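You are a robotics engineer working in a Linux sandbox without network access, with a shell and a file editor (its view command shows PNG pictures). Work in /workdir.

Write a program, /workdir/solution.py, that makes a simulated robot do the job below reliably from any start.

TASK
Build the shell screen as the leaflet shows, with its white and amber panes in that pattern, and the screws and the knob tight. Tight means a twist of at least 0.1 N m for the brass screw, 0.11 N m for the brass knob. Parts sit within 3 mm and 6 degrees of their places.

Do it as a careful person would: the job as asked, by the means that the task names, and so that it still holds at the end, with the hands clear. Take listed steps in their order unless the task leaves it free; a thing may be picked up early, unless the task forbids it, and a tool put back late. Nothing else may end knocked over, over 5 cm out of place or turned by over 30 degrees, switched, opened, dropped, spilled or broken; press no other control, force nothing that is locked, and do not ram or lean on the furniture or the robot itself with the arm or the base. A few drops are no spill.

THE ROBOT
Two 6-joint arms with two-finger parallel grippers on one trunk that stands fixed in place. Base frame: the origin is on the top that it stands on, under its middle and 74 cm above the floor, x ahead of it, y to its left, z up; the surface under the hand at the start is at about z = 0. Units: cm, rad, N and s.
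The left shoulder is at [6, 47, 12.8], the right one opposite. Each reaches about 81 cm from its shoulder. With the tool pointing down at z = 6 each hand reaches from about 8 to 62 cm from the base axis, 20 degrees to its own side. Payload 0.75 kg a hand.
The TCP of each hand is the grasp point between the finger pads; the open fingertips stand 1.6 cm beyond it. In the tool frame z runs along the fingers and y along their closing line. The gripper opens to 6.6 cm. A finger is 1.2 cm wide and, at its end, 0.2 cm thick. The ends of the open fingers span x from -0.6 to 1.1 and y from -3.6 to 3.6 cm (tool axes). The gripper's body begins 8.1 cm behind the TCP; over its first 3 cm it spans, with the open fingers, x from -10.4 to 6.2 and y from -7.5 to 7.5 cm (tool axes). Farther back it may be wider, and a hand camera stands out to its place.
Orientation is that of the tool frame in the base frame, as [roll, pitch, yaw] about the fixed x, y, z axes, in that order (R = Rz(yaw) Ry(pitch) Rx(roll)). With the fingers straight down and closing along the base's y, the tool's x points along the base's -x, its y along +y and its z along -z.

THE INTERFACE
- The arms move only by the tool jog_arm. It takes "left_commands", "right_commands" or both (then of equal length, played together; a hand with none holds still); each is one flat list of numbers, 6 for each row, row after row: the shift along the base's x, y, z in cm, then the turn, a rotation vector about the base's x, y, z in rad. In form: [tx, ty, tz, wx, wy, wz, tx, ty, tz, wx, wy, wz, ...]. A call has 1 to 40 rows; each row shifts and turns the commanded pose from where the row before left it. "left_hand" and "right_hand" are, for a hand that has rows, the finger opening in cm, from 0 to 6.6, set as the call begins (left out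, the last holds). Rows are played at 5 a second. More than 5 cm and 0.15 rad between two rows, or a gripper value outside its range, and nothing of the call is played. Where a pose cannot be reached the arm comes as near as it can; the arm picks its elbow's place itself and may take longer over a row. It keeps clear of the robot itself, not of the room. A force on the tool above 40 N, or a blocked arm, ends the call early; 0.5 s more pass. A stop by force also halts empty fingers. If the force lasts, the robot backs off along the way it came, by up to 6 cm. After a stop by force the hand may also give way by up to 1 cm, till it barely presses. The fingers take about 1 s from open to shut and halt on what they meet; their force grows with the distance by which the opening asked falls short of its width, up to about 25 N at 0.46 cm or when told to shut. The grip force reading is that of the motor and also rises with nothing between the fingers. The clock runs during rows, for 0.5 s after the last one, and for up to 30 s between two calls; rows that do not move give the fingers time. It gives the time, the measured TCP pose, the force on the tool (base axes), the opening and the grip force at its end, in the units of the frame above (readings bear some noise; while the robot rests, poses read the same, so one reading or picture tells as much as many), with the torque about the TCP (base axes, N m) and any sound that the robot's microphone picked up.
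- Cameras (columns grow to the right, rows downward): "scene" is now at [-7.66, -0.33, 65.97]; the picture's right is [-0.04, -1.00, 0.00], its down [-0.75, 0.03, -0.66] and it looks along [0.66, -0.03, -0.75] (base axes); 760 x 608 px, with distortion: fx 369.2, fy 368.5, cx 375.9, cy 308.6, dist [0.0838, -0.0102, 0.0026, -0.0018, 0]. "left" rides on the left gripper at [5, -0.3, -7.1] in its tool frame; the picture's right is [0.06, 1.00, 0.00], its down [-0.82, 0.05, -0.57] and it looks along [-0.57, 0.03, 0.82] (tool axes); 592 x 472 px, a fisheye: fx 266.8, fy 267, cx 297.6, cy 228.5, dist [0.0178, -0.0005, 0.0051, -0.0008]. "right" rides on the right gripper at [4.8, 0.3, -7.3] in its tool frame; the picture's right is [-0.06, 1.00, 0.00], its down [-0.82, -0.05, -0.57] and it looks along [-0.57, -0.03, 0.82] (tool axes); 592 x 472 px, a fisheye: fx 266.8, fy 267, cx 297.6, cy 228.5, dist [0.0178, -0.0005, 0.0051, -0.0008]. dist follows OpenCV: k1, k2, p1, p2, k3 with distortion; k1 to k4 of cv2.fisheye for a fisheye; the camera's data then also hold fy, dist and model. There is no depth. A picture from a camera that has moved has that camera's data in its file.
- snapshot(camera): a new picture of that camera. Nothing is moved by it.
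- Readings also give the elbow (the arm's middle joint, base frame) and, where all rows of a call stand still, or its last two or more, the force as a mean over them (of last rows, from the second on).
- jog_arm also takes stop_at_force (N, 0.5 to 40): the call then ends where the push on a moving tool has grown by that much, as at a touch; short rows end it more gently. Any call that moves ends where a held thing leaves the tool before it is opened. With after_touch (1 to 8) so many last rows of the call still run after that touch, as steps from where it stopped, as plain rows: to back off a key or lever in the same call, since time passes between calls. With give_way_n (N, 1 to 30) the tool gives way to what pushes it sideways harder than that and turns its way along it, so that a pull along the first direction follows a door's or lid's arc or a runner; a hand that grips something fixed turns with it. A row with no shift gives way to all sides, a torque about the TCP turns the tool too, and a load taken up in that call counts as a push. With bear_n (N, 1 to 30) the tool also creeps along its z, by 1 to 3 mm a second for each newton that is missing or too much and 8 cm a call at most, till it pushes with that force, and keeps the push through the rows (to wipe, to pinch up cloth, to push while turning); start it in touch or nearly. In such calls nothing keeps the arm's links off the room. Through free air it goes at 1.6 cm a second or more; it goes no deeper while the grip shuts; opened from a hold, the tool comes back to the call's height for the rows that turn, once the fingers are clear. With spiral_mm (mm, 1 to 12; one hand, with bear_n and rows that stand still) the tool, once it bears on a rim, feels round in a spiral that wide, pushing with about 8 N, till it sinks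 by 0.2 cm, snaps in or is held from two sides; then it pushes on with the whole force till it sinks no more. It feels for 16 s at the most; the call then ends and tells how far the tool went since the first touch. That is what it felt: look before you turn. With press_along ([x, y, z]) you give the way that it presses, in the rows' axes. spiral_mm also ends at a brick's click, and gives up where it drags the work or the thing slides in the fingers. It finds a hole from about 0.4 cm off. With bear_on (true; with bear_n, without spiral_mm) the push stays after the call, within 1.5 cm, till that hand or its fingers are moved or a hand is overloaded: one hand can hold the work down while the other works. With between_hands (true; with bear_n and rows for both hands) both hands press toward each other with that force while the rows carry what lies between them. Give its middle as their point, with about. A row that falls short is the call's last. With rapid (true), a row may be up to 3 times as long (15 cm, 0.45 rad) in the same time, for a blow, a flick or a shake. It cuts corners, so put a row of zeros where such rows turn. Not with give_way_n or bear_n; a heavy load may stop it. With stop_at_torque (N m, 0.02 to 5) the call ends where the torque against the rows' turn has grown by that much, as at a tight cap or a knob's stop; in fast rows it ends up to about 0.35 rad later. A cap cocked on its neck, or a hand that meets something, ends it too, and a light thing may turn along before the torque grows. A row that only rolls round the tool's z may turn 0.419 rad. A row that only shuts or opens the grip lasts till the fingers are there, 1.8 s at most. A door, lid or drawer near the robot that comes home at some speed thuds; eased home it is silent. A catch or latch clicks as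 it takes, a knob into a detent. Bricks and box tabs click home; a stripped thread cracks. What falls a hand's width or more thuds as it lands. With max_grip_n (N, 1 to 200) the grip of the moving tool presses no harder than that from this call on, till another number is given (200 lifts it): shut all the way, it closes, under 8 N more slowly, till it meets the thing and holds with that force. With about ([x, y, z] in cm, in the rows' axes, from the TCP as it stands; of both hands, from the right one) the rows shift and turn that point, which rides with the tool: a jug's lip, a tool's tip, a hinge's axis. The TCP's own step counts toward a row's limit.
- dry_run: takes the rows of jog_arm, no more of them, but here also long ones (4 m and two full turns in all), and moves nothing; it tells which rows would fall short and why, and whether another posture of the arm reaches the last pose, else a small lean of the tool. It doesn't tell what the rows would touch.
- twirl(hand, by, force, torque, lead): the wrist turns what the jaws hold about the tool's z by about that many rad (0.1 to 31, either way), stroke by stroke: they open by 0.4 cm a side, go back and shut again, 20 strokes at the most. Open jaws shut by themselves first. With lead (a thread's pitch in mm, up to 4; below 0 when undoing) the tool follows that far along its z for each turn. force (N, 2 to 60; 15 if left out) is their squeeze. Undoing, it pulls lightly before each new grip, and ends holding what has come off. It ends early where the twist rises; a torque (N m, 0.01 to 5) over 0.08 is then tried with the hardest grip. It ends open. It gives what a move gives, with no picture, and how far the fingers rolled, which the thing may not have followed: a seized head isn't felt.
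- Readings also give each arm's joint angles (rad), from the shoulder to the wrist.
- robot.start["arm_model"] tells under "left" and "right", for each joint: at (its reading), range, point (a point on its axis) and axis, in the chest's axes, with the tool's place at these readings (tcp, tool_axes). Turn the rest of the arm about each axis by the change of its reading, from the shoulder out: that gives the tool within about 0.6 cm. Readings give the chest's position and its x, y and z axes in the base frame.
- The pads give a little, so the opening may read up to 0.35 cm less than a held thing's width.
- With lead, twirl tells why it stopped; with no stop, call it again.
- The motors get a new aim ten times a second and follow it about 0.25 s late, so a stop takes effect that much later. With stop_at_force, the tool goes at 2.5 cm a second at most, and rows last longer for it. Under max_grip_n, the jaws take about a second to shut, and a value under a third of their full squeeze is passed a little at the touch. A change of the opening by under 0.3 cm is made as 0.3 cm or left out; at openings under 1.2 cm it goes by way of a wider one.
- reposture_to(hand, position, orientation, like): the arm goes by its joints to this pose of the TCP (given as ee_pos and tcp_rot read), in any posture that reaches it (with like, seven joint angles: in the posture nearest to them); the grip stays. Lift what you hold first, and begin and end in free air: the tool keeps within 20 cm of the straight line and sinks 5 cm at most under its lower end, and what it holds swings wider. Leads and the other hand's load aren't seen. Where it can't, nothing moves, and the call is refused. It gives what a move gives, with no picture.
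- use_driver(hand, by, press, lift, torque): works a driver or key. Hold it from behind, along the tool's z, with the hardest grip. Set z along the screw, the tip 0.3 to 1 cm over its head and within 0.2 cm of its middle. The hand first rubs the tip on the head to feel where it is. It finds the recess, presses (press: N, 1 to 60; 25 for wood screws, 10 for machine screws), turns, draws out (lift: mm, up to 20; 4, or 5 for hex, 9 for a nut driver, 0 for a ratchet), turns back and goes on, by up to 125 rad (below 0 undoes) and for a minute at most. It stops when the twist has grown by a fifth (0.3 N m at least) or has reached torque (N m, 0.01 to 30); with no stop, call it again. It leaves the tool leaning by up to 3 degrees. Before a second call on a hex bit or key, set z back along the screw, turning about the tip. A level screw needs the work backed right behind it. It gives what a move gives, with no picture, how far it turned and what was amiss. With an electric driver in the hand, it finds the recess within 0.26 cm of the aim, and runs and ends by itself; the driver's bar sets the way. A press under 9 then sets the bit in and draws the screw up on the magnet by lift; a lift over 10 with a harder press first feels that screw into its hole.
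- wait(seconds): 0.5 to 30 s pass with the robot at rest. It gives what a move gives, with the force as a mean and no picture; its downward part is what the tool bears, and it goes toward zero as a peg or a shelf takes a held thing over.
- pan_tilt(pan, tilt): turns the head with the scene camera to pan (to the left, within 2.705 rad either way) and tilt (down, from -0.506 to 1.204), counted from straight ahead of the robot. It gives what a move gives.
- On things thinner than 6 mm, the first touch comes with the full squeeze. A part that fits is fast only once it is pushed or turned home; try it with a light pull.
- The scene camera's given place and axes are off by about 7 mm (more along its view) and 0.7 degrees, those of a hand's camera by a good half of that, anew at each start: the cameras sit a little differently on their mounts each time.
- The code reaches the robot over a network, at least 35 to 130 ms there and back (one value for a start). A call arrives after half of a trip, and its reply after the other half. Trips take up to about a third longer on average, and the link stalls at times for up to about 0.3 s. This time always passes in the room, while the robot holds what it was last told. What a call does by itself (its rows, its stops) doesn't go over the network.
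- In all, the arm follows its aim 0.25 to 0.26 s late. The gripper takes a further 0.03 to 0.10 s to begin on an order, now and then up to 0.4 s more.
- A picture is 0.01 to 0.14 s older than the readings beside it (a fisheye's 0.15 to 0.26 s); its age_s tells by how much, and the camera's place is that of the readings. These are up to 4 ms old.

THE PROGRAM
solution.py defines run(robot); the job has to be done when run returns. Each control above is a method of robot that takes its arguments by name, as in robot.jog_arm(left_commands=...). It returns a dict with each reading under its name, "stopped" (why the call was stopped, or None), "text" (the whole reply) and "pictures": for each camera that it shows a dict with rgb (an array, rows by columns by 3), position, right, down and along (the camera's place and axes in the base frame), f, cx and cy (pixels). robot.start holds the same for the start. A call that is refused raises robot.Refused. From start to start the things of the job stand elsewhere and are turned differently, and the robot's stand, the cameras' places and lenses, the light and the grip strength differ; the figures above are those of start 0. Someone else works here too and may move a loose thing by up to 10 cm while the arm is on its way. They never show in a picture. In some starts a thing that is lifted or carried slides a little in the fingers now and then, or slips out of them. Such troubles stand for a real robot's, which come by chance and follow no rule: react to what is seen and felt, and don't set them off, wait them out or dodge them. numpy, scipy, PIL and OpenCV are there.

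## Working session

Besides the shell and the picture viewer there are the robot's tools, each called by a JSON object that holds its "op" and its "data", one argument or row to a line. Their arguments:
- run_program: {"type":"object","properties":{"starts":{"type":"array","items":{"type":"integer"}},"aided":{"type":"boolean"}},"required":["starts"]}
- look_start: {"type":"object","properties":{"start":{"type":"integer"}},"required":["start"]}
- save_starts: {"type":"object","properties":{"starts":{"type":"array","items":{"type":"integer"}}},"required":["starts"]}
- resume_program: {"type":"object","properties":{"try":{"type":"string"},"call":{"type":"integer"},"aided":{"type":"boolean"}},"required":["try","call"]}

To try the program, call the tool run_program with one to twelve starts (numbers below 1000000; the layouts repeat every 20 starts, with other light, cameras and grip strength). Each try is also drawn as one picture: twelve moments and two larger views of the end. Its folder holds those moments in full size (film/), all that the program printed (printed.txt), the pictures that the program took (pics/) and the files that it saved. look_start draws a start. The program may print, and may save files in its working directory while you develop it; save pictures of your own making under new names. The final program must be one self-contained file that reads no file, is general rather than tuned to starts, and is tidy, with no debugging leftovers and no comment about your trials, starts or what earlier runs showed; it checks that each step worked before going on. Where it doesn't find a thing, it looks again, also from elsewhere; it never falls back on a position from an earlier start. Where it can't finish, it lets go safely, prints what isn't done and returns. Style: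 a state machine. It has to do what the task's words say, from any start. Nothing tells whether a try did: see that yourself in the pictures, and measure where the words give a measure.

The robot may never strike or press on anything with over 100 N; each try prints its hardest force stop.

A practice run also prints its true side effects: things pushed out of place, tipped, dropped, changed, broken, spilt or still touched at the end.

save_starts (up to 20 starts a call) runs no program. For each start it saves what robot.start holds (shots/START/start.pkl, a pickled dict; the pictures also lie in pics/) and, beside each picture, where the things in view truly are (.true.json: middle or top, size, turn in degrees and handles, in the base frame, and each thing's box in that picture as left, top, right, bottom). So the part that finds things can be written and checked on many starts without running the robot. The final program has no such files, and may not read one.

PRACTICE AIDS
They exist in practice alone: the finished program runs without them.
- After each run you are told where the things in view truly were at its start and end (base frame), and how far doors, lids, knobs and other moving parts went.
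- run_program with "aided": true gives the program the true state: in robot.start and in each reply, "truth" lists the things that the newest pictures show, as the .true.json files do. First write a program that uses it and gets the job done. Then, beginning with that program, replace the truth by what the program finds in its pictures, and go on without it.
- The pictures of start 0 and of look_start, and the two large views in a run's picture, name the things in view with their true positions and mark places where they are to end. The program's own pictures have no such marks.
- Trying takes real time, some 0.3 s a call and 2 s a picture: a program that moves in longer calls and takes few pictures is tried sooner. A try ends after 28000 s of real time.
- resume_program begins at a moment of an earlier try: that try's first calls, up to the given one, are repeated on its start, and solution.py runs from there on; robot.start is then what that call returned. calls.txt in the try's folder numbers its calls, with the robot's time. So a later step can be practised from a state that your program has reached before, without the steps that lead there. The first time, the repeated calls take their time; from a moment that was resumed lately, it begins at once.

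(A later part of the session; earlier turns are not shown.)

```bash
cd /workdir && cat src/a_base.py src/b_vision.py
```

```text
"""Builds the shell screen: posts, lower panes, cross bars, upper panes, rail, screws, knob.

The head camera finds each thing roughly. The hand cameras then fit its edges to a model, both
where it lies and in the fingers. Sightings of the frame keep the arms calibrated. A state machine
(class Job) takes the parts through the leaflet's order and checks each step.

Units are cm and rad. A pose is a 4 x 4 matrix, in the base frame unless said otherwise.
"""
import itertools
from collections import namedtuple
from enum import Enum

import cv2
import numpy as np
from scipy.linalg import block_diag
from scipy.spatial import ConvexHull
from scipy.spatial.transform import Rotation


class Trouble(Exception):
    """A step did not work out."""


# ---------------------------------------------------------------------------------------------
# Rigid motions
# ---------------------------------------------------------------------------------------------

def twist(six):
    """The pose for a shift and a rotation vector."""
    matrix = np.eye(4)
    matrix[:3, 3] = six[:3]
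    matrix[:3, :3] = Rotation.from_rotvec(six[3:]).as_matrix()
    return matrix


def untwist(matrix):
    return np.r_[matrix[:3, 3], Rotation.from_matrix(matrix[:3, :3]).as_rotvec()]


def pose(x=0.0, y=0.0, z=0.0, yaw=0.0):
    return twist([x, y, z, 0, 0, yaw])


def inverse(matrix):
    return np.linalg.inv(matrix)


def carry(matrix, points):
    return np.asarray(points) @ matrix[:3, :3].T + matrix[:3, 3]


def adjoint(matrix):
    """Maps a small twist in a pose's own axes to the same motion in its parent's axes."""
    turn = matrix[:3, :3]
    return np.block([[turn, np.cross(matrix[:3, 3], turn.T).T], [np.zeros((3, 3)), turn]])


def gap(goal, start):
    """The shift and the turn, in base axes, that lead from one pose to another."""
    turn = Rotation.from_matrix(goal[:3, :3] @ start[:3, :3].T)
    return np.r_[goal[:3, 3] - start[:3, 3], turn.as_rotvec()]


def heading(matrix):
    return np.arctan2(matrix[1, 0], matrix[0, 0])


def wrap(angle):
    return (angle + np.pi) % (2 * np.pi) - np.pi


def direction(angle):
    return np.array([np.cos(angle), np.sin(angle)])


def spread(*sigmas):
    return np.diag(np.square(sigmas))


def raised(matrix, height):
    return pose(z=height) @ matrix


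HALF_TURN = pose(yaw=np.pi)
DOWNWARD = twist([0, 0, 0, 0, np.pi, 0])


def hand(x=0.0, y=0.0, z=0.0, yaw=0.0, tilt=0.0):
    """A tool pose with the fingers down. The camera looks towards yaw; tilt swings them that way."""
    return pose(x, y, z, yaw) @ twist([0, 0, 0, 0, -tilt, 0]) @ DOWNWARD


# ---------------------------------------------------------------------------------------------
# Models of the things, as convex pieces. The origin is under the middle, x runs lengthwise.
# ---------------------------------------------------------------------------------------------

NOTHING, WOOD, HOLE, BRASS, WHITE, AMBER, PINE, FINGER = range(8)

TRAY_FLOOR = 0.4
BASE_TOP = 2.91
POST_TOP = 16.8
POST_LENGTH = 15.7
TENON = 1.81
BAY = 6.74
END_POST = 10.4
SCREW_HOLE = 10.58
PANE_SIZE = 6.0
BAR_HEIGHT = 1.55
RAIL_HEIGHT = 1.68
STUD_TOP = 2.85
SHANK = 1.56


def box(x0, x1, y0, y1, z0, z1, material=WOOD):
    return np.array(list(itertools.product((x0, x1), (y0, y1), (z0, z1))), float), material


def slab(half_x, half_y, z0, z1, material=WOOD):
    return box(-half_x, half_x, -half_y, half_y, z0, z1, material)


def rod(x, profile, material):
    """An upright round piece; the profile lists radius and height."""
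    angles = np.arange(20) * np.pi / 10
    return np.array([(x + r * np.cos(a), r * np.sin(a), z) for r, z in profile for a in angles]), material


def cheeks(x0, x1, z0, z1):
    """The two walls of a groove with its flared mouth."""
    outline = ((0.8, z0), (0.16, z0), (0.16, z1 - 1.0), (0.54, z1), (0.8, z1))
    return [(np.array([(x, side * y, z) for x in (x0, x1) for y, z in outline]), WOOD) for side in (1, -1)]


def moved(pieces, matrix):
    return [(carry(matrix, corners), material) for corners, material in pieces]


def both_ends(pieces):
    return pieces + moved(pieces, HALF_TURN)


def pane(material):
    outline = ((2.8, 0.0), (3.0, 0.2), (3.0, 5.8), (2.8, 6.0))
    return [(np.array([(s * x, y, z) for s in (1, -1) for y in (-0.125, 0.125) for x, z in outline]), material)]


FRAME = [slab(12.14, 4.4, 0.79, BASE_TOP), slab(12.5, 5.0, 0.22, 0.79)] + both_ends(
    [box(9.82, 11.41, -0.8, 0.8, BASE_TOP, POST_TOP), *cheeks(9.36, 9.82, BASE_TOP, POST_TOP),
     box(2.89, 3.85, -0.82, 0.82, BASE_TOP - 0.01, BASE_TOP + 0.002, HOLE),
     rod(SCREW_HOLE, [(0.315, POST_TOP - 0.01), (0.315, POST_TOP + 0.002)], HOLE)])
POST = [slab(0.3, 0.8, TENON, POST_LENGTH), slab(0.44, 0.76, 0.1, TENON)] + both_ends(
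    cheeks(0.3, 0.74, TENON, POST_LENGTH))
BAR = [slab(2.5, 0.575, 0, BAR_HEIGHT)] + both_ends([box(2.5, 2.98, -0.125, 0.125, 0, BAR_HEIGHT)])
RAIL = [slab(12.05, 1.256, 0, RAIL_HEIGHT), rod(0, [(0.28, RAIL_HEIGHT), (0.28, STUD_TOP)], BRASS)] + both_ends(
    [rod(SCREW_HOLE, [(0.34, RAIL_HEIGHT - 0.01), (0.34, RAIL_HEIGHT + 0.002)], HOLE)])
SCREW = [rod(0, [(0.3, 0), (0.3, SHANK)], BRASS), rod(0, [(0.54, SHANK), (0.54, 1.93), (0.4, 2.03)], BRASS)]
KNOB = [rod(0, [(1.28, 0), (1.28, 1.5), (0.3, 2.6)], BRASS)]
HOLDER = [slab(1.81, 2.01, 0, 1.93, PINE)]
RACK = [slab(11.6, 3.925, 0, 1.53, PINE)]
BLOCK = [slab(3.31, 1.42, 0, 0.88, PINE)]

# One finger in the tool frame, y counted from its pad: its outline as the hand camera sees it,
# and hulls of all that it hides.
FINGER_OUTLINE = np.array([(1.66, 1.84, -2.47), (1.19, 0.79, -0.07), (0.89, 0.02, 1.53),
                           (-0.11, -0.01, 1.45), (-2.1, 0.55, -3.95)])
FINGER_HULLS = [np.r_[FINGER_OUTLINE, [(-2.35, 0.65, -5.0), (1.9, 2.4, -4.5)]],
                np.array([(1.85 + 0.85 * np.cos(a), y, -5.05 + 0.85 * np.sin(a))
                          for a in np.arange(12) * np.pi / 6 for y in (0.75, 3.1)]
                         + list(itertools.product((-1.9, 2.2), (0.77, 3.1), (-5.7, -7.5))))]
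FINGERTIP = 1.55


class Shape:
    """Convex pieces with points strewn along their edges. Cover hides edges but offers none."""

    SPACING = 0.08

    def __init__(self, pieces, cover=()):
        self.pieces = pieces
        self.solids = []
        for corners, material in [*pieces, *cover]:
            planes = ConvexHull(corners).equations
            self.solids.append((planes[np.unique(planes.round(5), axis=0, return_index=True)[1]], material))
        strewn = [edge for corners, _ in pieces for edge in self._edges(corners)]
        self.points, self.tangents, self.faces = map(np.concatenate, zip(*strewn))

    def _edges(self, corners):
        hull = ConvexHull(corners)
        normals = hull.equations[:, :3]
        for i, neighbours in enumerate(hull.neighbors):
            for j in neighbours[neighbours > i]:
                a, b = corners[np.intersect1d(hull.simplices[i], hull.simplices[j])]
                length = np.linalg.norm(b - a)
                if normals[i] @ normals[j] < 0.9999 and length > 0.05:
                    count = max(1, round(length / self.SPACING))
                    yield (a + np.outer((np.arange(count) + 0.5) / count, b - a),
                           np.tile((b - a) / length, (count, 1)), np.tile(normals[[i, j]], (count, 1, 1)))


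def cast(origin, rays, bodies):
    """What each ray meets first among bodies (shape, pose): distance, material and normal."""
    count = len(rays)
    distance, materials, normals = np.full(count, 1e3), np.full(count, NOTHING), np.zeros((count, 3))
    for shape, place in bodies:
        start, ways = carry(inverse(place), origin), rays @ place[:3, :3]
        for planes, material in shape.solids:
            slope = ways @ planes[:, :3].T
            slope[np.abs(slope) < 1e-9] = 1e-9
            crossing = -(planes[:, :3] @ start + planes[:, 3]) / slope
            entries = np.where(slope < 0, crossing, -np.inf)
            entry = entries.max(1)
            hit = (entry > 0) & (entry < np.where(slope > 0, crossing, np.inf).min(1)) & (entry < distance - 1e-6)
            distance[hit], materials[hit] = entry[hit], material
            normals[hit] = planes[entries[hit].argmax(1), :3] @ place[:3, :3].T
    return distance, materials, normals


# ---------------------------------------------------------------------------------------------
# Vision
# ---------------------------------------------------------------------------------------------

TABLE_COLOUR = np.array([150, 183, 153], np.float32)

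Outline = namedtuple("Outline", "points tangents normals materials upness free")
Fit = namedtuple("Fit", "pose covariance score")
Footprint = namedtuple("Footprint", "length width height material")


def above(value, threshold, softness):
    return 0.5 + 0.5 * np.tanh((value - threshold) / (2 * softness))


def likeness(rgb, material):
    """How much colours look like a material, from 0 to 1."""
    r, g, b = np.moveaxis(rgb, -1, 0)
    red, yellow = (r - g) / (r + g + 16), (g - b) / (g + b + 16)
    if material == WOOD:
        return above(red, 0.19, 0.035)
    if material == PINE:
        return above(red, 0.015, 0.012) * above(0.19, red, 0.02) * above(yellow, 0.12, 0.03) * above(g, 55, 10)
    if material == BRASS:
        return above(yellow, 0.27, 0.04) * above(0.26, red, 0.03)
    if material == AMBER:
        return above(yellow, 0.33, 0.04) * above(0.32, red, 0.03)
    if material == WHITE:
        return above(0.16, yellow, 0.025) * above(red, -0.04, 0.015) * above(g, 85, 12)
    if material == FINGER:
        return above(75, rgb.max(-1), 10) * above(0.25, np.abs(red), 0.04)
    return np.ones_like(r)


def sample(image, pixels):
    """An image's values at fractional pixels."""
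    flat = pixels.reshape(-1, 2).astype(np.float32)
    rows = np.r_[flat, np.zeros((-len(flat) % 1024, 2), np.float32)].reshape(-1, 1024, 2)
    values = cv2.remap(image, rows, None, cv2.INTER_LINEAR, borderMode=cv2.BORDER_REPLICATE)
    return values.reshape((-1,) + image.shape[2:])[:len(flat)].reshape(pixels.shape[:-1] + image.shape[2:])


def camera_pose(picture):
    matrix = pose(*picture["position"])
    matrix[:3, :3] = Rotation.from_matrix(np.c_[picture["right"], picture["down"], picture["along"]]).as_matrix()
    return matrix


class View:
    """A picture, balanced on the table's colour, with its lens and its camera's pose."""

    IMAGE_CIRCLE = 292

    def __init__(self, picture, camera):
        self.camera = camera
        self.fisheye = picture["model"] == "fisheye"
        self.focal = np.array([picture["f"], picture["fy"]])
        self.centre = np.array([picture["cx"], picture["cy"]])
        self.distortion = np.array(picture["dist"], float)
        self.rgb = picture["rgb"].astype(np.float32)
        r, g, b = np.moveaxis(self.rgb, -1, 0)
        table = (g > 1.06 * r) & (g < 1.7 * r) & (g > b) & (g > 70)
        if table.mean() > 0.005:
            self.rgb *= TABLE_COLOUR / np.median(self.rgb[table], 0)
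        self.hidden = np.pad(np.zeros(np.subtract(r.shape, 12), np.uint8), 6, constant_values=1)
        if self.fisheye:
            rows, columns = np.indices(r.shape)
            self.hidden[np.hypot(columns - self.centre[0], rows - self.centre[1]) > self.IMAGE_CIRCLE] = 1

    def _bend(self, x, y):
        """The lens's distortion of ideal image coordinates."""
        k, r2 = self.distortion, x * x + y * y
        if self.fisheye:
            scale = 1 + r2 * (k[0] + r2 * (k[1] + r2 * (k[2] + r2 * k[3])))
            return np.stack([x * scale, y * scale], -1)
        scale = 1 + r2 * (k[0] + r2 * (k[1] + r2 * k[4]))
        return np.stack([x * scale + 2 * k[2] * x * y + k[3] * (r2 + 2 * x * x),
                         y * scale + 2 * k[3] * x * y + k[2] * (r2 + 2 * y * y)], -1)

    def project(self, points):
        x, y, z = np.moveaxis(carry(inverse(self.camera), points), -1, 0)
        radius = np.hypot(x, y) + 1e-9
        scale = (np.minimum(np.arctan2(radius, z), 1.6) / radius if self.fisheye
                 else 1 / np.maximum(z, radius / 2))
        return self.centre + self.focal * self._bend(x * scale, y * scale)

    def rays(self, pixels):
        wanted = (pixels - self.centre) / self.focal
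        ideal = wanted.copy()
        for _ in range(10):
            ideal += wanted - self._bend(ideal[..., 0], ideal[..., 1])
        radius = np.linalg.norm(ideal, axis=-1, keepdims=True) + 1e-9
        angle = radius if self.fisheye else np.arctan(radius)
        return np.concatenate([ideal / radius * np.sin(angle), np.cos(angle)], -1) @ self.camera[:3, :3].T

    def hide(self, corners, margin=3):
        """Leaves out what lies behind a convex body."""
        shares = np.linspace(0, 1, 6)[:, None, None, None]
        pixels = self.project((corners[:, None] * shares + corners * (1 - shares)).reshape(-1, 3))
        hull = cv2.convexHull(pixels.round().astype(np.int32))
        cv2.fillConvexPoly(self.hidden, hull, 1)
        cv2.polylines(self.hidden, [hull], True, 1, 2 * margin + 1)

    def shows(self, pixels):
        return sample(self.hidden, pixels) == 0

    def across(self, place, points, tangents):
        """Where edge points appear, and the normals of their edges there."""
        pixels = self.project(carry(place, points))
        along = self.project(carry(place, points + 0.01 * tangents)) - pixels
        return pixels, along[:, ::-1] * [-1, 1] / (np.linalg.norm(along, axis=1, keepdims=True) + 1e-12)

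    def sensitivity(self, place, points, normals):
        """How far edge points move across their edges for each part of a twist of the pose."""
        points_here = carry(place, points)
        pixels = self.project(points_here)
        shift = np.stack([((self.project(points_here + 1e-3 * axis) - pixels) * normals).sum(1) / 1e-3
                          for axis in place[:3, :3].T], -1)
        return np.c_[shift, np.cross(points, shift)]


def outline(view, shape, place, others=(), spacing=2.5):
    """The edge points of a shape that a view shows, with what lies on their two sides."""
    eye = view.camera[:3, 3]
    facing = np.einsum("nij,nj->ni", shape.faces, carry(inverse(place), eye) - shape.points) > 0
    smooth = (shape.faces[:, 0] * shape.faces[:, 1]).sum(1) > 0.8
    pixels, normals = view.across(place, shape.points, shape.tangents)
    index = np.flatnonzero(facing.any(1) & ~(smooth & facing.all(1)))
    steps = np.minimum(np.linalg.norm(np.diff(pixels[index], axis=0, prepend=0), axis=1), spacing)
    index = index[(np.diff(np.cumsum(steps) // spacing, prepend=-1) > 0)]
    index = index[view.shows(pixels[index])]
    probes = pixels[index] + np.array([-0.05, 0.05, -2, 2])[:, None, None] * normals[index]
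    depth, materials, faces = (np.reshape(a, (4, len(index)) + a.shape[1:])
                               for a in cast(eye, view.rays(probes.reshape(-1, 2)), [(shape, place), *others]))

    def alike(a, b):
        return (materials[a] == materials[b]) & ((materials[a] == NOTHING) | ((faces[a] * faces[b]).sum(1) > 0.8))

    beyond = depth[:2] - np.linalg.norm(carry(place, shape.points[index]) - eye, axis=1)
    keep = (np.abs(beyond.min(0)) < 0.08) & (~alike(0, 1) | (beyond.max(0) > 1.0))
    return Outline(shape.points[index][keep], shape.tangents[index][keep], normals[index][keep],
                   materials[:2].T[keep], faces[:2, :, 2].T[keep], (alike(0, 2) & alike(1, 3))[keep])


def silhouettes(view, edges, materials):
    """For each material: its likeness map, the edge points that bound it, and their outward normals."""
    for material in materials:
        inside = edges.materials == material
        bounds = inside.sum(1) == 1
        if bounds.any():
            outward = edges.normals[bounds] * np.where(inside[bounds, :1], 1, -1)
            yield likeness(view.rgb, material), edges.points[bounds], outward


def align_colours(view, groups, guess, covariance):
    """The pose, among random ones about a guess, whose silhouettes suit the colours best."""
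    random = np.random.default_rng(0)
    count = sum(len(points) for _, points, _ in groups)
    slopes = np.concatenate([view.sensitivity(guess, points, outward) for _, points, outward in groups])
    prior = np.linalg.inv(covariance)
    tries = np.r_[np.zeros((1, 6)), random.multivariate_normal(np.zeros(6), covariance, 2000)]
    for blur in (5, 3, 2, 1.3):
        turns = Rotation.from_rotvec(tries[:, 3:]).as_matrix().transpose(0, 2, 1)
        scores = -0.004 * np.einsum("ki,ij,kj->k", tries, prior, tries)
        for image, points, outward in groups:
            soft = cv2.GaussianBlur(image, (0, 0), 0.6 * blur)
            pixels = view.project(carry(guess, points @ turns + tries[:, None, :3]))
            inside, outside = sample(soft, pixels - blur * outward), sample(soft, pixels + blur * outward)
            scores += (inside * (1 - outside)).sum(1) / count
        best = tries[np.argsort(-scores)[:24]]
        scatter = np.linalg.inv(4 * prior + slopes.T @ slopes / count / (0.45 * blur) ** 2)
        tries = np.r_[best, np.repeat(best, 30, 0) + random.multivariate_normal(np.zeros(6), scatter, 720)]
    return guess @ twist(best[0])


def measure_edges(view, edges, place, reach):
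    """The picture's edge nearest to each model edge: its pixel, its normal and its quality."""
    pixels, normals = view.across(place, edges.points, edges.tangents)
    offsets = np.arange(-reach - 2, reach + 2.01, 0.5)
    line = pixels[:, None] + offsets[:, None] * normals[:, None]
    colours = np.mean([sample(view.rgb, line + k * normals[:, None, ::-1] * [1, -1]) for k in (-1, 0, 1)], 0)
    sides, offsets = (colours[:, :-8], colours[:, 8:]), offsets[4:-4]
    contrast = np.linalg.norm(colours[:, 6:-2] - colours[:, 2:-6], axis=2)
    quality = contrast / (contrast + 20)
    for side in (0, 1):
        for material in set(edges.materials[:, side]) - {NOTHING, HOLE}:
            here = edges.materials[:, side] == material
            quality[here] *= 0.15 + 0.85 * likeness(sides[side][here], material)
            here &= edges.materials[:, 1 - side] == NOTHING
            quality[here] *= 1 - 0.7 * likeness(sides[1 - side][here], material)
    light = np.where(edges.materials == HOLE, -2, edges.upness)
    shaded = (edges.materials[:, 0] == edges.materials[:, 1]) | (edges.materials == HOLE).any(1)
    brighter = (shaded * (light[:, 1] - light[:, 0]))[:, None]
    quality *= (np.abs(brighter) < 0.5) | ((sides[1] - sides[0]).sum(2) * brighter > 0)
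    peaks = quality[:, 1:-1] * (contrast[:, 1:-1] >= contrast[:, :-2]) * (contrast[:, 1:-1] > contrast[:, 2:])
    best = (peaks * np.exp(-(offsets[1:-1] / reach) ** 2)).argmax(1)
    rows = np.arange(len(best))
    left, middle, right = (contrast[rows, best + k] for k in range(3))
    found = offsets[best + 1] + 0.25 * np.clip((left - right) / np.minimum(left - 2 * middle + right, -1e-6), -1, 1)
    return pixels + found[:, None] * normals, normals, peaks[rows, best]


def align_edges(view, edges, place, guess, covariance):
    """Refines a pose until its edges lie on the picture's. The score is the share that does."""
    prior = np.linalg.inv(covariance)
    for reach in (4, 3, 2):
        targets, normals, quality = measure_edges(view, edges, place, reach)
        for _ in range(4):
            slopes = view.sensitivity(place, edges.points, normals)
            misses = ((targets - view.project(carry(place, edges.points))) * normals).sum(1)
            weights = quality * np.where(edges.free, 1, 0.3) / (1 + (misses / (0.3 * reach)) ** 2)
            information = prior + slopes.T @ (slopes * weights[:, None])
            pull = slopes.T @ (weights * misses) - prior @ untwist(inverse(guess) @ place)
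            place = place @ twist(np.linalg.solve(information, pull))
    telling = np.where(edges.materials[:, 0] != edges.materials[:, 1], 1, 0.2)
    score = np.average((np.abs(misses) < 1) * np.minimum(quality / 0.3, 1), weights=telling)
    return Fit(place, np.linalg.inv(information), score)


def fit(view, shape, guess, covariance, others=()):
    """Fits a shape to a view. The covariance is that of a twist in the guess's own axes."""
    materials = {material for _, material in shape.pieces} - {HOLE}
    groups = list(silhouettes(view, outline(view, shape, guess, others, spacing=5), materials))
    if sum(len(points) for _, points, _ in groups) < 5:
        return Fit(guess, covariance, 0.0)
    place = align_colours(view, groups, guess, covariance)
    edges = outline(view, shape, place, others)
    if len(edges.points) < 10:
        return Fit(guess, covariance, 0.0)
    return align_edges(view, edges, place, guess, covariance)


def search(view, footprint, floor, area, count):
    """Poses in an area (x0, x1, y0, y1) where a low block may stand, the likeliest first."""
    cell = 0.25
    length, width, height, material = footprint
    x, y = np.meshgrid(np.arange(area[0], area[1], cell), np.arange(area[2], area[3], cell))
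    pixels = view.project(np.stack([x, y, np.full_like(x, floor + 0.6 * height)], -1))
    plan = sample(likeness(view.rgb, material), pixels) * view.shows(pixels)
    margin = 0.3 + 0.45 * height
    radius = np.ceil((np.hypot(length, width) / 2 + margin + 1.5) / cell)
    kx, ky = np.meshgrid(*[np.arange(-radius, radius + 1) * cell] * 2)
    yaws, scores = np.radians(np.arange(-90, 90, 4)), []
    for yaw in yaws:
        outside = np.maximum(np.abs(kx * np.cos(yaw) + ky * np.sin(yaw)) - length / 2,
                             np.abs(ky * np.cos(yaw) - kx * np.sin(yaw)) - width / 2)
        body, ring = above(0, outside, 0.1), above(outside, margin, 0.1) * above(margin + 0.8, outside, 0.1)
        scores.append(cv2.filter2D(plan, -1, body / body.sum() - 1.5 * ring / ring.sum()))
    best, turns = np.max(scores, 0), yaws[np.argmax(scores, 0)]
    found = []
    while len(found) < count and best.max() > 0.15:
        peak = np.unravel_index(best.argmax(), best.shape)
        found.append(pose(x[peak], y[peak], floor, turns[peak]))
        best[np.hypot(x - x[peak], y - y[peak]) < max(length, width) / 2 + 0.5] = 0
    return found
```

```bash
cd /workdir && cat src/c_arm.py
```

```text
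# ---------------------------------------------------------------------------------------------
# Arms
# ---------------------------------------------------------------------------------------------

JOINTS = [0, 1, 3, 4, 5, 6]
WAIST, SHOULDER, ELBOW, FOREARM, WRIST, ROLL = range(6)
WIDE_OPEN = 6.6


class Kinematics:
    """An arm's chain of joints, from the model that the robot gives."""

    LEAST_ELBOW = 0.48

    def __init__(self, model, chest):
        self.rest = np.array(model["at"])[JOINTS]
        self.limits = np.array(model["range"])[JOINTS] + [0.08, -0.08]
        self.limits[2, 0] = self.LEAST_ELBOW
        self.points = np.array(model["point"])[JOINTS] + chest
        axes = np.array(model["axis"])[JOINTS]
        self.axes = axes / np.linalg.norm(axes, axis=1, keepdims=True)
        self.tool = pose(*np.add(model["tcp"], chest))
        self.tool[:3, :3] = Rotation.from_matrix(np.transpose(model["tool_axes"])).as_matrix()

    def forward(self, joints):
        """The tool's pose, and the joints' twists in base axes as columns."""
        chain, twists = np.eye(4), []
        turns = Rotation.from_rotvec(self.axes * (joints - self.rest)[:, None]).as_matrix()
        for point, axis, turn in zip(self.points, self.axes, turns):
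            link = np.eye(4)
            link[:3, :3], link[:3, 3] = turn, point - turn @ point
            twists.append(np.r_[carry(chain, point), chain[:3, :3] @ axis])
            chain = chain @ link
        points, axes = np.hsplit(np.array(twists), 2)
        return chain @ self.tool, np.c_[np.cross(points, axes), axes].T

    def solve(self, goal, seed):
        """The joint angles near a seed that come closest to a pose."""
        joints, weights = np.array(seed, float), np.array([1, 1, 1, 20, 20, 20])
        for _ in range(40):
            tool, twists = self.forward(joints)
            miss = gap(goal, tool) * weights
            if np.abs(miss).max() < 1e-3:
                break
            jacobian = adjoint(pose(*-tool[:3, 3])) @ twists * weights[:, None]
            step = np.linalg.solve(jacobian.T @ jacobian + 0.05 * np.eye(6), jacobian.T @ miss)
            joints += step * min(1, 0.3 / np.abs(step).max())
        return joints

    def allows(self, goal, joints):
        within = np.all((joints > self.limits[:, 0]) & (joints < self.limits[:, 1]))
        return within and np.abs(gap(goal, self.forward(joints)[0])).max() < 0.02


def glide(start, goal, step):
    """Poses on the straight way to a goal, at most a step apart, with a soft start and end."""
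    turns = [untwist(end @ DOWNWARD)[3:] for end in (start, goal)]
    rows = max(np.linalg.norm(goal[:3, 3] - start[:3, 3]) / step, np.linalg.norm(turns[1] - turns[0]) / 0.13)
    count = int(np.ceil(1.25 * rows + 0.01))
    speeds = np.minimum(np.minimum(np.arange(1, count + 1), np.arange(count, 0, -1)), 1 + count / 5)
    ends = [np.r_[end[:3, 3], turn] for end, turn in zip((start, goal), turns)]
    return [twist(ends[0] + share * (ends[1] - ends[0])) @ DOWNWARD for share in np.cumsum(speeds) / speeds.sum()]


class Arm:
    """Moves one arm to true poses. It allows for the joints' offsets, sag and friction."""

    SLACK = np.array([0.6, 1.5, 1.5, 1, 1, 2]) * 1e-3
    LEARNING = 0.4

    def __init__(self, robot, side):
        start = robot.start
        self.robot, self.side = robot, side
        self.sign = 1 if side == "left" else -1
        self.shoulder = np.array([6, 47 * self.sign])
        self.chain = Kinematics(start["arm_model"][side], start["chest position"])
        self._read(start)
        self._guess_aim()
        self.offsets = np.zeros(6)
        self.mount = self.given_mount = inverse(self.tool) @ camera_pose(start["pictures"][side])

    def _read(self, reply):
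        read = pose(*reply[f"{self.side}_ee_pos"])
        read[:3, :3] = Rotation.from_euler("xyz", reply[f"{self.side}_tcp_rot"]).as_matrix()
        self.joints = self.chain.solve(read, np.array(reply[f"{self.side}_joint angles"])[JOINTS])
        self.width = reply[f"{self.side}_gripper_width"]

    @property
    def tool(self):
        """Where the tool truly is."""
        return self.chain.forward(self.joints + self.offsets)[0]

    def reaches(self, goal):
        return self.chain.allows(goal, self.chain.solve(goal, self.chain.rest))

    def _jog(self, rows, width=None, **options):
        if width is not None:
            options[f"{self.side}_hand"] = float(width)
        reply = self.robot.jog_arm(**{f"{self.side}_commands": np.ravel(rows).tolist()}, **options)
        self._read(reply)
        return reply

    def _sag_and_friction(self, joints):
        """How far each joint hangs from its aim in a posture, and how far it trails when it moves."""
        lever = np.linalg.norm(self.chain.forward(joints)[0][:2, 3] - self.shoulder)
        return np.array([[0, 0.5 * lever, 12, 0, 0, 0], [2.2, 5 + 0.29 * lever, 5.2, 1.8, 3.7, 2.6]]) * 1e-3

    def _guess_aim(self):
        """At first, and after the robot has moved the arm by itself, only the readings tell where it aims."""
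        self.aim = self.chain.forward(self.joints - self._sag_and_friction(self.joints)[0])[0]

    def _play(self, postures, width=None, touching=False):
        """Plays joint readings, one a row. At the end the lead is taken off, or the joints would creep on."""
        resting, joints, ways, aims = self.chain.solve(self.aim, self.joints), self.joints, np.zeros(6), []
        for posture in postures:
            moving = np.abs(posture - joints) > self.SLACK
            ways = np.where(moving, np.sign(posture - joints), ways)
            joints = np.where(moving, posture, joints)
            sag, friction = self._sag_and_friction(joints)
            resting = np.where(ways == 0, resting, joints - sag)
            aims.append(resting + ways * friction)
        aims += [aims[-1]] * (3 if width is None else max(3, 5 - len(aims))) + [resting]
        aims = [self.aim] + [self.chain.forward(aim)[0] for aim in aims]
        rows = []
        for row in map(gap, aims[1:], aims):
            parts = int(max(np.linalg.norm(row[:3]) / 4.8, np.linalg.norm(row[3:]) / 0.145)) + 1
            rows += [row / parts] * parts
        for first in range(0, len(rows), 40):
            reply = self._jog(rows[first:first + 40], width)
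            if reply["stopped"] or "out of reach" in reply["text"]:
                self._guess_aim()
                raise Trouble(f"the {self.side} arm was stopped on its way")
        shortfall = (joints - self.joints) * (ways != 0) * (not touching)
        self.aim = self.chain.forward(resting - self.LEARNING * shortfall)[0]

    def follow(self, path, **options):
        """Plays true poses, one a row. The option touching says that something may hold the tool back."""
        postures = list(itertools.accumulate(path, lambda seed, goal: self.chain.solve(goal, seed),
                                             initial=self.joints + self.offsets))
        if np.abs(gap(path[-1], self.chain.forward(postures[-1])[0])).max() > 0.05:
            raise Trouble(f"the {self.side} arm cannot reach that far")
        self._play(postures[1:] - self.offsets, **options)

    def _slopes(self, point):
        """Where a point of the tool is, and how each joint moves it."""
        tool, twists = self.chain.forward(self.joints + self.offsets)
        here = carry(tool, point)
        return here, (adjoint(pose(*-here)) @ twists)[:3]

    def line_up(self, point, target, height, tolerance=0.06):
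        """Brings a point of the tool so high over a target that the shoulder alone lets it down there.

        The elbow, which sticks and slips the most, stays still. Tells how many nudges it took.
        """
        for nudges in range(8):
            here, slopes = self._slopes(point)
            change = np.zeros(6)
            change[[WAIST, SHOULDER, WRIST]] = np.linalg.solve(slopes[:, [WAIST, SHOULDER, WRIST]], target - here)
            change[SHOULDER] += height / slopes[2, SHOULDER]
            change *= np.linalg.norm(slopes * change, axis=0) > np.array([1, 4, 0, 0, 1, 0]) * tolerance
            if not change.any():
                break
            self._play([self.joints + change])
        return nudges

    def dip(self, depth):
        """Lets the tool down, or up, by the shoulder alone."""
        change = np.eye(6)[SHOULDER] * -depth / self._slopes((0, 0, 0))[1][2, SHOULDER]
        self._play([self.joints + share * change for share in np.linspace(0.25, 1, 4)], touching=depth > 0)

    def move(self, *goals, step=3.0, **options):
        legs = zip((self.tool, *goals), goals)
        self.follow([target for start, goal in legs for target in glide(start, goal, step)], **options)

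    def settle(self, goal, point=(0, 0, 0), sideways=0.08, upward=0.3):
        """Nudges the tool until a point of it is this near to its place in the goal."""
        for _ in range(5):
            miss = carry(goal, point) - carry(self.tool, point)
            turn = np.linalg.norm(gap(goal, self.tool)[3:])
            if np.hypot(*miss[:2]) < sideways and abs(miss[2]) < upward and turn < 0.02:
                return
            self.move(goal, step=0.6)

    def grip(self, width, **options):
        self._jog(np.zeros((7, 6)), width, **options)

    def twirl(self, **options):
        reply = self.robot.twirl(hand=self.side, **options)
        self._read(reply)
        self._guess_aim()
        return reply

    def snapshot(self):
        picture = self.robot.snapshot(camera=self.side)["pictures"][self.side]
        self.joints = self.chain.solve(camera_pose(picture) @ inverse(self.given_mount), self.joints)
        return View(picture, self.tool @ self.mount)

    def hide_fingers(self, view):
        for hull in FINGER_HULLS:
            for side in (1, -1):
                view.hide(carry(self.tool, (hull + [0, self.width / 2, 0]) * [1, side, 1]))

    def look(self):
        """A view from the hand, without its own fingers."""
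        view = self.snapshot()
        self.hide_fingers(view)
        return view

    def fit_fingers(self, covariance):
        """Corrects the camera's place on the hand by the fingers' outline. Gives the fit of the tool."""
        view, tool = self.snapshot(), self.tool
        corners = [(FINGER_OUTLINE + [0, self.width / 2, 0]) * [1, side, 1] for side in (1, -1)]
        strewn = [(a + share * (b - a), side * (b - a) / np.linalg.norm(b - a))
                  for side, finger in zip((1, -1), corners)
                  for a, b, count in zip(finger, finger[1:], (14, 20, 10, 50))
                  for share in np.linspace(0.06, 0.94, count)]
        points, tangents = map(np.array, zip(*strewn))
        edges = Outline(points, tangents, view.across(tool, points, tangents)[1],
                        np.tile([FINGER, NOTHING], (len(points), 1)), np.zeros((len(points), 2)),
                        np.ones(len(points), bool))
        rough = align_colours(view, list(silhouettes(view, edges, [FINGER])), tool, covariance)
        found = align_edges(view, edges, rough, tool, covariance)
        if found.score > 0.6:
            self.mount = inverse(found.pose) @ view.camera
        return found


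class Calibration:
    """A Kalman filter over the arms' joint offsets, the three cameras' mounts and the frame's pose."""

    BLOCKS = {"left": 0, "right": 12, "scene": 24, "frame": 30}
    JOINT_ERRORS = np.array([0.025, 0.015, 0.02, 0.055, 0.04, 0.04])

    def __init__(self, robot, arms):
        self.robot, self.arms = robot, arms
        self.head = camera_pose(robot.start["pictures"]["scene"])
        self.frame = np.eye(4)
        arm_doubt = spread(*self.JOINT_ERRORS, *np.zeros(6))
        self.doubt = block_diag(arm_doubt, arm_doubt, spread(0.5, 0.5, 0.8, 0.012, 0.012, 0.012), np.zeros((6, 6)))

    def _block(self, name, skip=0):
        return slice(self.BLOCKS[name] + skip, self.BLOCKS[name] + skip + 6)

    def _reset(self, block, covariance):
        self.doubt[block, :] = self.doubt[:, block] = 0
        self.doubt[block, block] = covariance

    def set_mount(self, arm, covariance):
        """Takes over the doubt that the fit of an arm's fingers has left."""
        to_camera = adjoint(inverse(arm.mount))
        self._reset(self._block(arm.side, 6), to_camera @ covariance @ to_camera.T)

    def set_frame(self, place, shift, turn):
        """The frame stands flat on the table, within about this shift and turn of a place."""
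        self.frame = pose(*place[:2, 3], 0, heading(place))
        self._reset(self._block("frame"), spread(shift, shift, 0.02, 0.001, 0.001, turn))

    def loosen_frame(self, shift, turn):
        """The frame may have been nudged by about this much."""
        self.doubt[self._block("frame"), self._block("frame")] += spread(shift, shift, 0, 0, 0, turn)

    def turn_frame_round(self):
        """Swaps the names of the frame's two like ends."""
        self.frame = self.frame @ HALF_TURN
        swap = block_diag(np.eye(self.BLOCKS["frame"]), adjoint(HALF_TURN))
        self.doubt = swap @ self.doubt @ swap.T

    def overview(self):
        return View(self.robot.snapshot(camera="scene")["pictures"]["scene"], self.head)

    def sight_frame(self, view, shape, arm=None, others=(), least_score=0.6):
        """Fits the frame in a view of the head or of an arm. A good fit corrects everything."""
        effects = np.zeros((6, len(self.doubt)))
        if arm is None:
            effects[:, self._block("scene")] = adjoint(view.camera)
        else:
            joints = self._block(arm.side)
            self.doubt[joints, joints] += spread(*0.025 * self.JOINT_ERRORS)
            effects[:, joints] = arm.chain.forward(arm.joints + arm.offsets)[1]
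            effects[:, self._block(arm.side, 6)] = adjoint(view.camera)
        effects = -adjoint(inverse(self.frame)) @ effects
        effects[:, self._block("frame")] = np.eye(6)
        prior = effects @ self.doubt @ effects.T + spread(0.01, 0.01, 0.01, 0.0005, 0.0005, 0.0005)
        found = fit(view, shape, self.frame, prior, others)
        if found.score < least_score:
            return False
        gain = self.doubt @ effects.T @ np.linalg.inv(prior)
        self.doubt -= gain @ (prior - found.covariance) @ gain.T
        seen = inverse(view.camera) @ found.pose
        for _ in range(3):
            self._correct(gain @ untwist(inverse(self.frame) @ view.camera @ seen))
            view.camera = self.head if arm is None else arm.tool @ arm.mount
        return True

    def _correct(self, change):
        """Applies a change. The filter is linear, so a large one leaves some doubt behind."""
        for arm in self.arms.values():
            arm.offsets = arm.offsets + change[self._block(arm.side)]
            arm.mount = arm.mount @ twist(change[self._block(arm.side, 6)])
        self.head = self.head @ twist(change[self._block("scene")])
        self.frame = self.frame @ twist(change[self._block("frame")])
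        self.doubt += spread(*0.08 * change)
```

```bash
cd /workdir && cat src/d_job.py
```

```text
# ---------------------------------------------------------------------------------------------
# The parts and the leaflet's steps
# ---------------------------------------------------------------------------------------------

# What a search looks for, and the places on it where parts may stand.
Stand = namedtuple("Stand", "footprint pieces places")
# hold: the TCP's height over the part's foot. thickness: its size between the fingers.
# entry: the height of its foot where it first meets the screen. twist: N m that make it tight.
Kind = namedtuple("Kind", "name side pieces stand hold thickness entry twist", defaults=[None])
Step = namedtuple("Step", "kind seat")

RAIL_FOOT = 16.15
RAIL_TOP = RAIL_FOOT + RAIL_HEIGHT
ON_RACK = Stand(Footprint(23.2, 7.85, 1.5, PINE), RACK, [pose(x, 0, 0, np.pi / 2) for x in range(-10, 11, 4)])

GROOVED_POST = Kind("post", "left", POST,
                    Stand(Footprint(3.7, 4, 1.9, PINE), HOLDER, [pose(z=0.08), pose(z=0.08, yaw=np.pi / 2)]),
                    14.7, 1.6, BASE_TOP)
WHITE_PANE = Kind("white pane", "left", pane(WHITE), ON_RACK, 6.4, 0.25, POST_TOP)
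AMBER_PANE = Kind("amber pane", "left", pane(AMBER), ON_RACK, 6.4, 0.25, POST_TOP)
CROSS_BAR = Kind("cross bar", "right", BAR, Stand(Footprint(5.4, 1.4, 1.55, WOOD), [], [pose()]),
                 2.1, 1.15, POST_TOP)
TOP_RAIL = Kind("top rail", "right", RAIL, Stand(Footprint(24.1, 2.5, 1.7, WOOD), [], [pose()]),
                2.05, 2.5, POST_TOP)
BRASS_SCREW = Kind("screw", "right", SCREW, Stand(Footprint(6.6, 2.8, 0.9, PINE), BLOCK, [pose(-1.745), pose(1.745)]),
                   3.15, 1.08, RAIL_TOP, 0.1)
BRASS_KNOB = Kind("knob", "right", KNOB, Stand(Footprint(2.4, 2.4, 2.0, BRASS), [], [pose()]),
                  2.0, 2.56, RAIL_FOOT + STUD_TOP, 0.11)


def across_bays(kinds, height):
    return [Step(kind, pose(x, 0, height)) for kind, x in zip(kinds, (-BAY, 0, BAY))]


LEAFLET = [Step(GROOVED_POST, pose(x, 0, BASE_TOP - TENON)) for x in (-BAY / 2, BAY / 2)]
LEAFLET += across_bays([WHITE_PANE, AMBER_PANE, WHITE_PANE], 2.93)
LEAFLET += across_bays([CROSS_BAR] * 3, 8.98)
LEAFLET += across_bays([AMBER_PANE, WHITE_PANE, AMBER_PANE], 10.55)
LEAFLET += [Step(TOP_RAIL, pose(z=RAIL_FOOT))]
LEAFLET += [Step(BRASS_SCREW, pose(x, 0, RAIL_TOP - SHANK)) for x in (-SCREW_HOLE, SCREW_HOLE)]
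LEAFLET += [Step(BRASS_KNOB, pose(z=RAIL_TOP))]


# ---------------------------------------------------------------------------------------------
# The job
# ---------------------------------------------------------------------------------------------

State = Enum("State", "CALIBRATE PARK FIND GRASP CARRY INSERT FASTEN CHECK RECOVER FINISH DONE")

PAD_MIDDLE = 0.35
NEAR_END = np.array([12.5, 0.0])
SWING = 0.2
TOW_HEIGHT = 14.5
CLEAR_HEIGHT = 23.0
LOWEST_IN_BAY = 13.2


def tow_path(frame, post, goal):
    """Poses of the frame as its end post (at x = post) is drawn to a point and the other end trails.

    A long tow keeps some pull on the frame, which takes the trailing end away from the trays.
    """
    path, point, yaw = [], carry(frame, (post, 0, 0))[:2], heading(frame)
    outward = np.pi * (post < 0)
    while (distance := np.linalg.norm(goal - point)) > 0.05:
        off_axis = wrap(np.arctan2(*(goal - point)[::-1]) - yaw - outward)
        if distance > 13:
            off_axis = np.clip(off_axis, -1.3, 1.3)
        point = point + min(0.8, distance) * direction(yaw + outward + off_axis)
        yaw += min(0.8, distance) * np.sin(off_axis) / (2 * END_POST)
        path.append(pose(*point, 0, yaw) @ pose(-post))
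    return path


class Job:
    """The state machine. Each state's method does its work and gives the next state."""

    def __init__(self, robot):
        self.robot = robot
        self.arms = {side: Arm(robot, side) for side in ("left", "right")}
        self.world = Calibration(robot, self.arms)
        self.screen = Shape(FRAME)
        self.done = 0
        self.part = None
        self.held = None
        self.held_doubt = None

    def run(self, state=State.CALIBRATE):
        while state is not State.DONE:
            state = getattr(self, state.name.lower())()

    @property
    def step(self):
        return LEAFLET[self.done]

    @property
    def kind(self):
        return self.step.kind

    @property
    def arm(self):
        return self.arms[self.kind.side]

    @property
    def helper(self):
        return next(arm for arm in self.arms.values() if arm is not self.arm)

    @property
    def seat(self):
        return self.world.frame @ self.step.seat

    # ----- Ways through the room

    def travel(self, arm, goal, height=CLEAR_HEIGHT, **options):
        """Up, across and down."""
        ends = [raised(end, max(0, height - end[2, 3])) for end in (arm.tool, goal)]
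        arm.move(*ends, goal, **options)

    def withdraw(self, arm):
        """Parks an arm where it is out of the other's way and out of the head's view."""
        rest = hand(22, 31 * arm.sign, 26, -0.6 * arm.sign)
        if np.linalg.norm(gap(rest, arm.tool)[:3]) > 2:
            self.travel(arm, rest, width=WIDE_OPEN)

    # ----- The frame

    def find_frame(self):
        view = self.world.overview()
        for guess in search(view, Footprint(24.5, 9.2, 2.9, WOOD), 0, (8, 52, -24, 24), 2):
            self.world.set_frame(guess, 0.5, 0.04)
            if self.world.sight_frame(view, self.screen):
                return
        raise Trouble("the frame is not to be seen")

    def sight_frame(self, arm):
        if not self.world.sight_frame(arm.look(), self.screen, arm):
            raise Trouble("the frame is not where it was")

    def calibrate(self):
        for arm in self.arms.values():
            self.travel(arm, hand(10, 22 * arm.sign, 6, 0, -0.4))
            covariance = spread(0.35, 0.35, 0.35, 0.008, 0.008, 0.008)
            for width in (WIDE_OPEN, 2):
                arm.grip(width)
                covariance = arm.fit_fingers(covariance).covariance
            self.world.set_mount(arm, covariance)
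            self.withdraw(arm)
        self.find_frame()
        for arm in self.arms.values():
            middle = self.world.frame[:2, 3]
            ahead = np.arctan2(*(middle - arm.shoulder)[::-1])
            for turn, distance, tilt, height in ((0.5, 18, 0.45, 22), (0, 12, 0.1, 23), (-0.5, 18, 0.3, 27)):
                yaw = ahead + turn * arm.sign
                arm.move(hand(*(middle - distance * direction(yaw)), height, yaw, tilt))
                self.sight_frame(arm)
            self.withdraw(arm)
        return State.PARK

    def tow_reach(self, arm, post, goal, poses):
        """As much of a tow as an arm can do, with all these poses (in the frame's axes) in reach."""
        way = [self.world.frame, *tow_path(self.world.frame, post, goal)]
        return list(itertools.takewhile(lambda frame: all(arm.reaches(frame @ each) for each in poses), way))

    def tow(self, post, goal):
        """Draws the end post at x = post towards a point, with the arm and the grip that get farthest."""
        plans = [(arm, hand(post, 0, TOW_HEIGHT, 0, tilt), hand(post - 15 * tilt, 0, 20, 0, 1.6 * tilt))
                 for tilt in (0, 0.15, 0.3) for arm in self.arms.values()]
        arm, grip, over = max(plans, key=lambda plan: len(self.tow_reach(plan[0], post, goal, plan[1:])))
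        self.travel(arm, self.world.frame @ over, height=20, width=5)
        self.sight_frame(arm)
        way = [frame @ grip for frame in self.tow_reach(arm, post, goal, (grip, over))]
        if not way:
            raise Trouble("the frame is out of reach")
        arm.move(raised(way[0], 1.5), way[0])
        arm.settle(way[0], sideways=0.15)
        arm.grip(0)
        if not 1.2 < arm.width < 1.9:
            raise Trouble("the fingers missed the frame's post")
        arm.follow(way, touching=True)
        self.world.set_frame(arm.tool @ inverse(grip), 0.6, 0.06)
        arm.grip(5)
        arm.move(self.world.frame @ over)
        self.sight_frame(arm)
        self.withdraw(arm)

    def park(self):
        """Brings the frame close, with its far end on the side of the arm that is to work."""
        for _ in range(6):
            near, far = carry(self.world.frame, [(-END_POST, 0, 0), (END_POST, 0, 0)])[:, :2]
            far_goal = near + 2 * END_POST * direction(SWING * self.arm.sign - near[1] / (2 * END_POST))
            if self.done == 0 and np.linalg.norm(far - NEAR_END) < np.linalg.norm(near - NEAR_END):
                self.world.turn_frame_round()
            elif np.linalg.norm(near - NEAR_END) > 1.6:
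                self.tow(-END_POST, NEAR_END)
            elif np.linalg.norm(far - far_goal) > 1.0:
                self.tow(END_POST, far_goal)
            else:
                return State.FIND
        raise Trouble("the frame would not go where the arms reach it")

    # ----- Fetching a part

    def grasp_pose(self, place):
        """The hand's pose for a part that lies or is to sit at a place."""
        return place @ hand(PAD_MIDDLE * (self.kind.twist is None), 0, self.kind.hold)

    def facing(self, place):
        """The same place, turned as the part's symmetry allows so that the arm takes it best."""
        ahead = np.arctan2(*(place[:2, 3] - self.arm.shoulder)[::-1])
        if self.kind.twist:
            return pose(*place[:3, 3], ahead)
        return place @ HALF_TURN if np.cos(heading(place) - ahead) < 0 else place

    def candidates(self, view):
        """Where a view shows parts of the wanted kind, with their stands, the likeliest first."""
        stand, shape = self.kind.stand, Shape(self.kind.pieces)
        for corners, _ in (slab(12.5, 5, 0, BASE_TOP), slab(12.1, 1.3, 0, 21)):
            view.hide(carry(self.world.frame, corners))
        area = (8, 54, *sorted((5 * self.arm.sign, 54 * self.arm.sign)))
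        found = []
        for rough in search(view, stand.footprint, TRAY_FLOOR, area, 5):
            others = []
            covariance = spread(0.4, 0.4, 0.05, 0.01, 0.01, 0.06)
            if stand.pieces:
                rough = fit(view, Shape(stand.pieces), rough, covariance).pose
                others, covariance = [(Shape(stand.pieces), rough)], spread(0.2, 0.2, 0.05, 0.01, 0.01, 0.04)
            fits = [fit(view, shape, rough @ place, covariance, others) for place in stand.places]
            found += [(each.score, each.pose, others) for each in fits if each.score > 0.4]
        return sorted(found, key=lambda each: -each[0])

    def find(self):
        shape = Shape(self.kind.pieces)
        found = self.candidates(self.world.overview())
        if self.kind is GROOVED_POST:
            found.sort(key=lambda each: (each[0] < 0.6, round(each[1][0, 3] / 5)))
        for _, guess, others in found[:4]:
            guess = self.facing(guess)
            self.travel(self.arm, raised(self.grasp_pose(guess), 6), width=self.kind.thickness + 3)
            close = fit(self.arm.look(), shape, guess, spread(0.4, 0.4, 0.08, 0.01, 0.01, 0.08), others)
            if close.score > 0.5:
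                self.part, self.others = self.facing(close.pose), others
                return State.GRASP
        raise Trouble(f"no {self.kind.name} is to be found")

    def slip_doubt(self):
        """How a part may have shifted in the fingers, as a covariance in its own axes."""
        to_part = adjoint(inverse(self.held) @ pose(z=1))
        return to_part @ spread(0.12, 0.03, 0.1, 0.015, 0.03, 0.01) @ to_part.T

    def sight_held(self, view, doubt):
        """Fits the part in the fingers. Gives the doubt that is left."""
        found = fit(view, Shape(self.kind.pieces), self.arm.tool @ self.held, doubt, [(self.screen, self.world.frame)])
        if found.score < 0.4:
            return doubt
        self.held = inverse(self.arm.tool) @ found.pose
        return found.covariance + spread(0.03, 0.03, 0.08, 0.002, 0.002, 0.004)

    def grasp(self):
        arm, kind = self.arm, self.kind
        arm.move(raised(self.grasp_pose(self.part), 3), width=kind.thickness + 2)
        close = fit(arm.look(), Shape(kind.pieces), self.part, spread(0.2, 0.2, 0.08, 0.01, 0.01, 0.03), self.others)
        if close.score < 0.5:
            raise Trouble(f"the {kind.name} is gone")
        self.part = pose(*close.pose[:3, 3], heading(close.pose))
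        goal = self.grasp_pose(self.part)
        arm.move(raised(goal, 0.8), step=1)
        arm.move(goal, step=0.6)
        arm.settle(goal, sideways=0.1, upward=0.15)
        taken = inverse(self.part) @ arm.tool
        arm.grip(0)
        if not kind.thickness - 0.4 < arm.width < kind.thickness + 0.2:
            raise Trouble(f"the fingers missed the {kind.name}")
        self.held = inverse(hand(taken[0, 3], 0, taken[2, 3]))
        arm.move(raised(arm.tool, 4), step=1)
        self.sight_held(arm.look(), self.slip_doubt())
        return State.CARRY

    # ----- Fitting a part

    def over_seat(self, height, shift=(0, 0)):
        """The hand's pose that holds the part over its seat, with its foot at a height."""
        return self.seat @ pose(*shift, height - self.step.seat[2, 3]) @ inverse(self.held)

    def foot(self):
        """Where the held part's foot is, in the axes of its seat, with its height over the table."""
        return (inverse(self.seat) @ self.arm.tool @ self.held)[:3, 3] + [0, 0, self.step.seat[2, 3]]

    def watch(self, height):
        """Puts the idle hand where it sees the screen from the side, about the seat and this height."""
        sign = self.helper.sign
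        along = np.clip(self.step.seat[0, 3], -BAY, BAY)
        goal = self.world.frame @ hand(along, 16 * sign, max(13, height + 6), -sign * np.pi / 2, 0.65)
        if np.linalg.norm(gap(goal, self.helper.tool)[:3]) > 1:
            self.helper.move(goal)

    def sight_both(self, arms):
        """Finds the held part and the screen in the views of these hands."""
        doubt = self.slip_doubt()
        self.world.loosen_frame(0.05, 0.004)
        for arm in arms:
            view = arm.look()
            self.arm.hide_fingers(view)
            part = (Shape(self.kind.pieces), self.arm.tool @ self.held)
            if not self.world.sight_frame(view, self.screen, arm, [part]):
                print("no frame")
            doubt = self.sight_held(view, doubt)
            print("   seen", arm.side, self.foot(), np.degrees(untwist(inverse(self.seat) @ self.arm.tool @ self.held)[3:]))

    def carry(self):
        arm, kind = self.arm, self.kind
        self.watch(kind.entry)
        hover = self.over_seat(kind.entry + 1.6)
        if kind is GROOVED_POST:
            beside = self.over_seat(kind.entry + 1.6, (0, 8))
            self.travel(arm, beside, height=hover[2, 3])
            arm.move(hover)
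        else:
            self.travel(arm, hover, height=hover[2, 3] + 0.8)
        self.sight_both([arm, self.helper])
        return State.INSERT

    def peck(self, shift):
        """Lines the part up over its seat and lets it down a little. Tells whether it went in."""
        arm, kind = self.arm, self.kind
        target = self.over_seat(kind.entry + 0.5, shift)
        if np.linalg.norm(gap(target, arm.tool)[3:]) > 0.012 or self.foot()[2] > kind.entry + 1:
            arm.move(target, step=0.6)
        for look in (True, False):
            foot = self.held[:3, 3]
            n = arm.line_up(foot, carry(self.over_seat(kind.entry, shift), foot), 0.5)
            print("   lined up", n, self.foot())
            if look:
                self.sight_both([arm, self.helper])
        arm.dip(self.foot()[2] - kind.entry + 0.7)
        print("   dipped", self.foot(), self.robot.last[arm.side + "_ft_force"])
        self.sight_both([arm, self.helper])
        return self.foot()[2] < kind.entry - 0.3

    def insert(self):
        arm, kind = self.arm, self.kind
        for shift in [(0, 0)] * 3 + [0.08 * direction(k * np.pi / 2) for k in range(4)]:
            if self.peck(shift):
                break
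            arm.dip(-0.7)
        else:
            raise Trouble(f"the {kind.name} would not go in")
        if kind.twist:
            return State.FASTEN
        lowest = self.step.seat[2, 3] - 0.6
        if kind is not GROOVED_POST:
            lowest = max(lowest, LOWEST_IN_BAY - kind.hold)
        arm.move(self.over_seat(lowest), step=0.8, touching=True)
        print("   down", self.foot())
        self.sight_both([self.helper])
        arm.grip(kind.thickness + 1.5)
        arm.move(raised(arm.tool, max(3, 21 - arm.tool[2, 3])), step=1.5)
        return State.CHECK

    def fasten(self):
        arm, kind = self.arm, self.kind
        arm.move(self.over_seat(self.step.seat[2, 3] + 0.1), step=0.4, touching=True)
        self.sight_both([arm, self.helper])
        self.withdraw(self.helper)
        for _ in range(2):
            arm.twirl(by=20, torque=2 * kind.twist, lead=1.0)
            print(H(arm.tool), self.foot())
            arm.look()
            if "no stop" not in self.robot.last["text"]:
                break
        arm.move(raised(arm.tool, 4), step=1.5)
        return State.CHECK

    def check(self):
        arm, kind = self.arm, self.kind
        self.withdraw(arm)
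        self.watch(self.step.seat[2, 3] + 3)
        view = self.helper.look()
        self.world.loosen_frame(0.1, 0.008)
        self.world.sight_frame(view, self.screen, self.helper)
        found = fit(view, Shape(kind.pieces), self.seat, spread(0.1, 0.05, 0.4, 0.01, 0.02, 0.01),
                    [(self.screen, self.world.frame)])
        print("CHECK", kind.name, found.score, untwist(inverse(self.seat) @ found.pose))
        helper = self.helper
        self.done += 1
        built = [piece for step in LEAFLET[:self.done] for piece in moved(step.kind.pieces, step.seat)]
        self.screen = Shape(FRAME + [p for p in built if p[1] == WOOD], [p for p in built if p[1] != WOOD])
        if self.done == len(LEAFLET) or self.arm is helper:
            self.withdraw(helper)
        return State.PARK if self.done < len(LEAFLET) else State.DONE


def run(robot):
    Job(robot).run()
```

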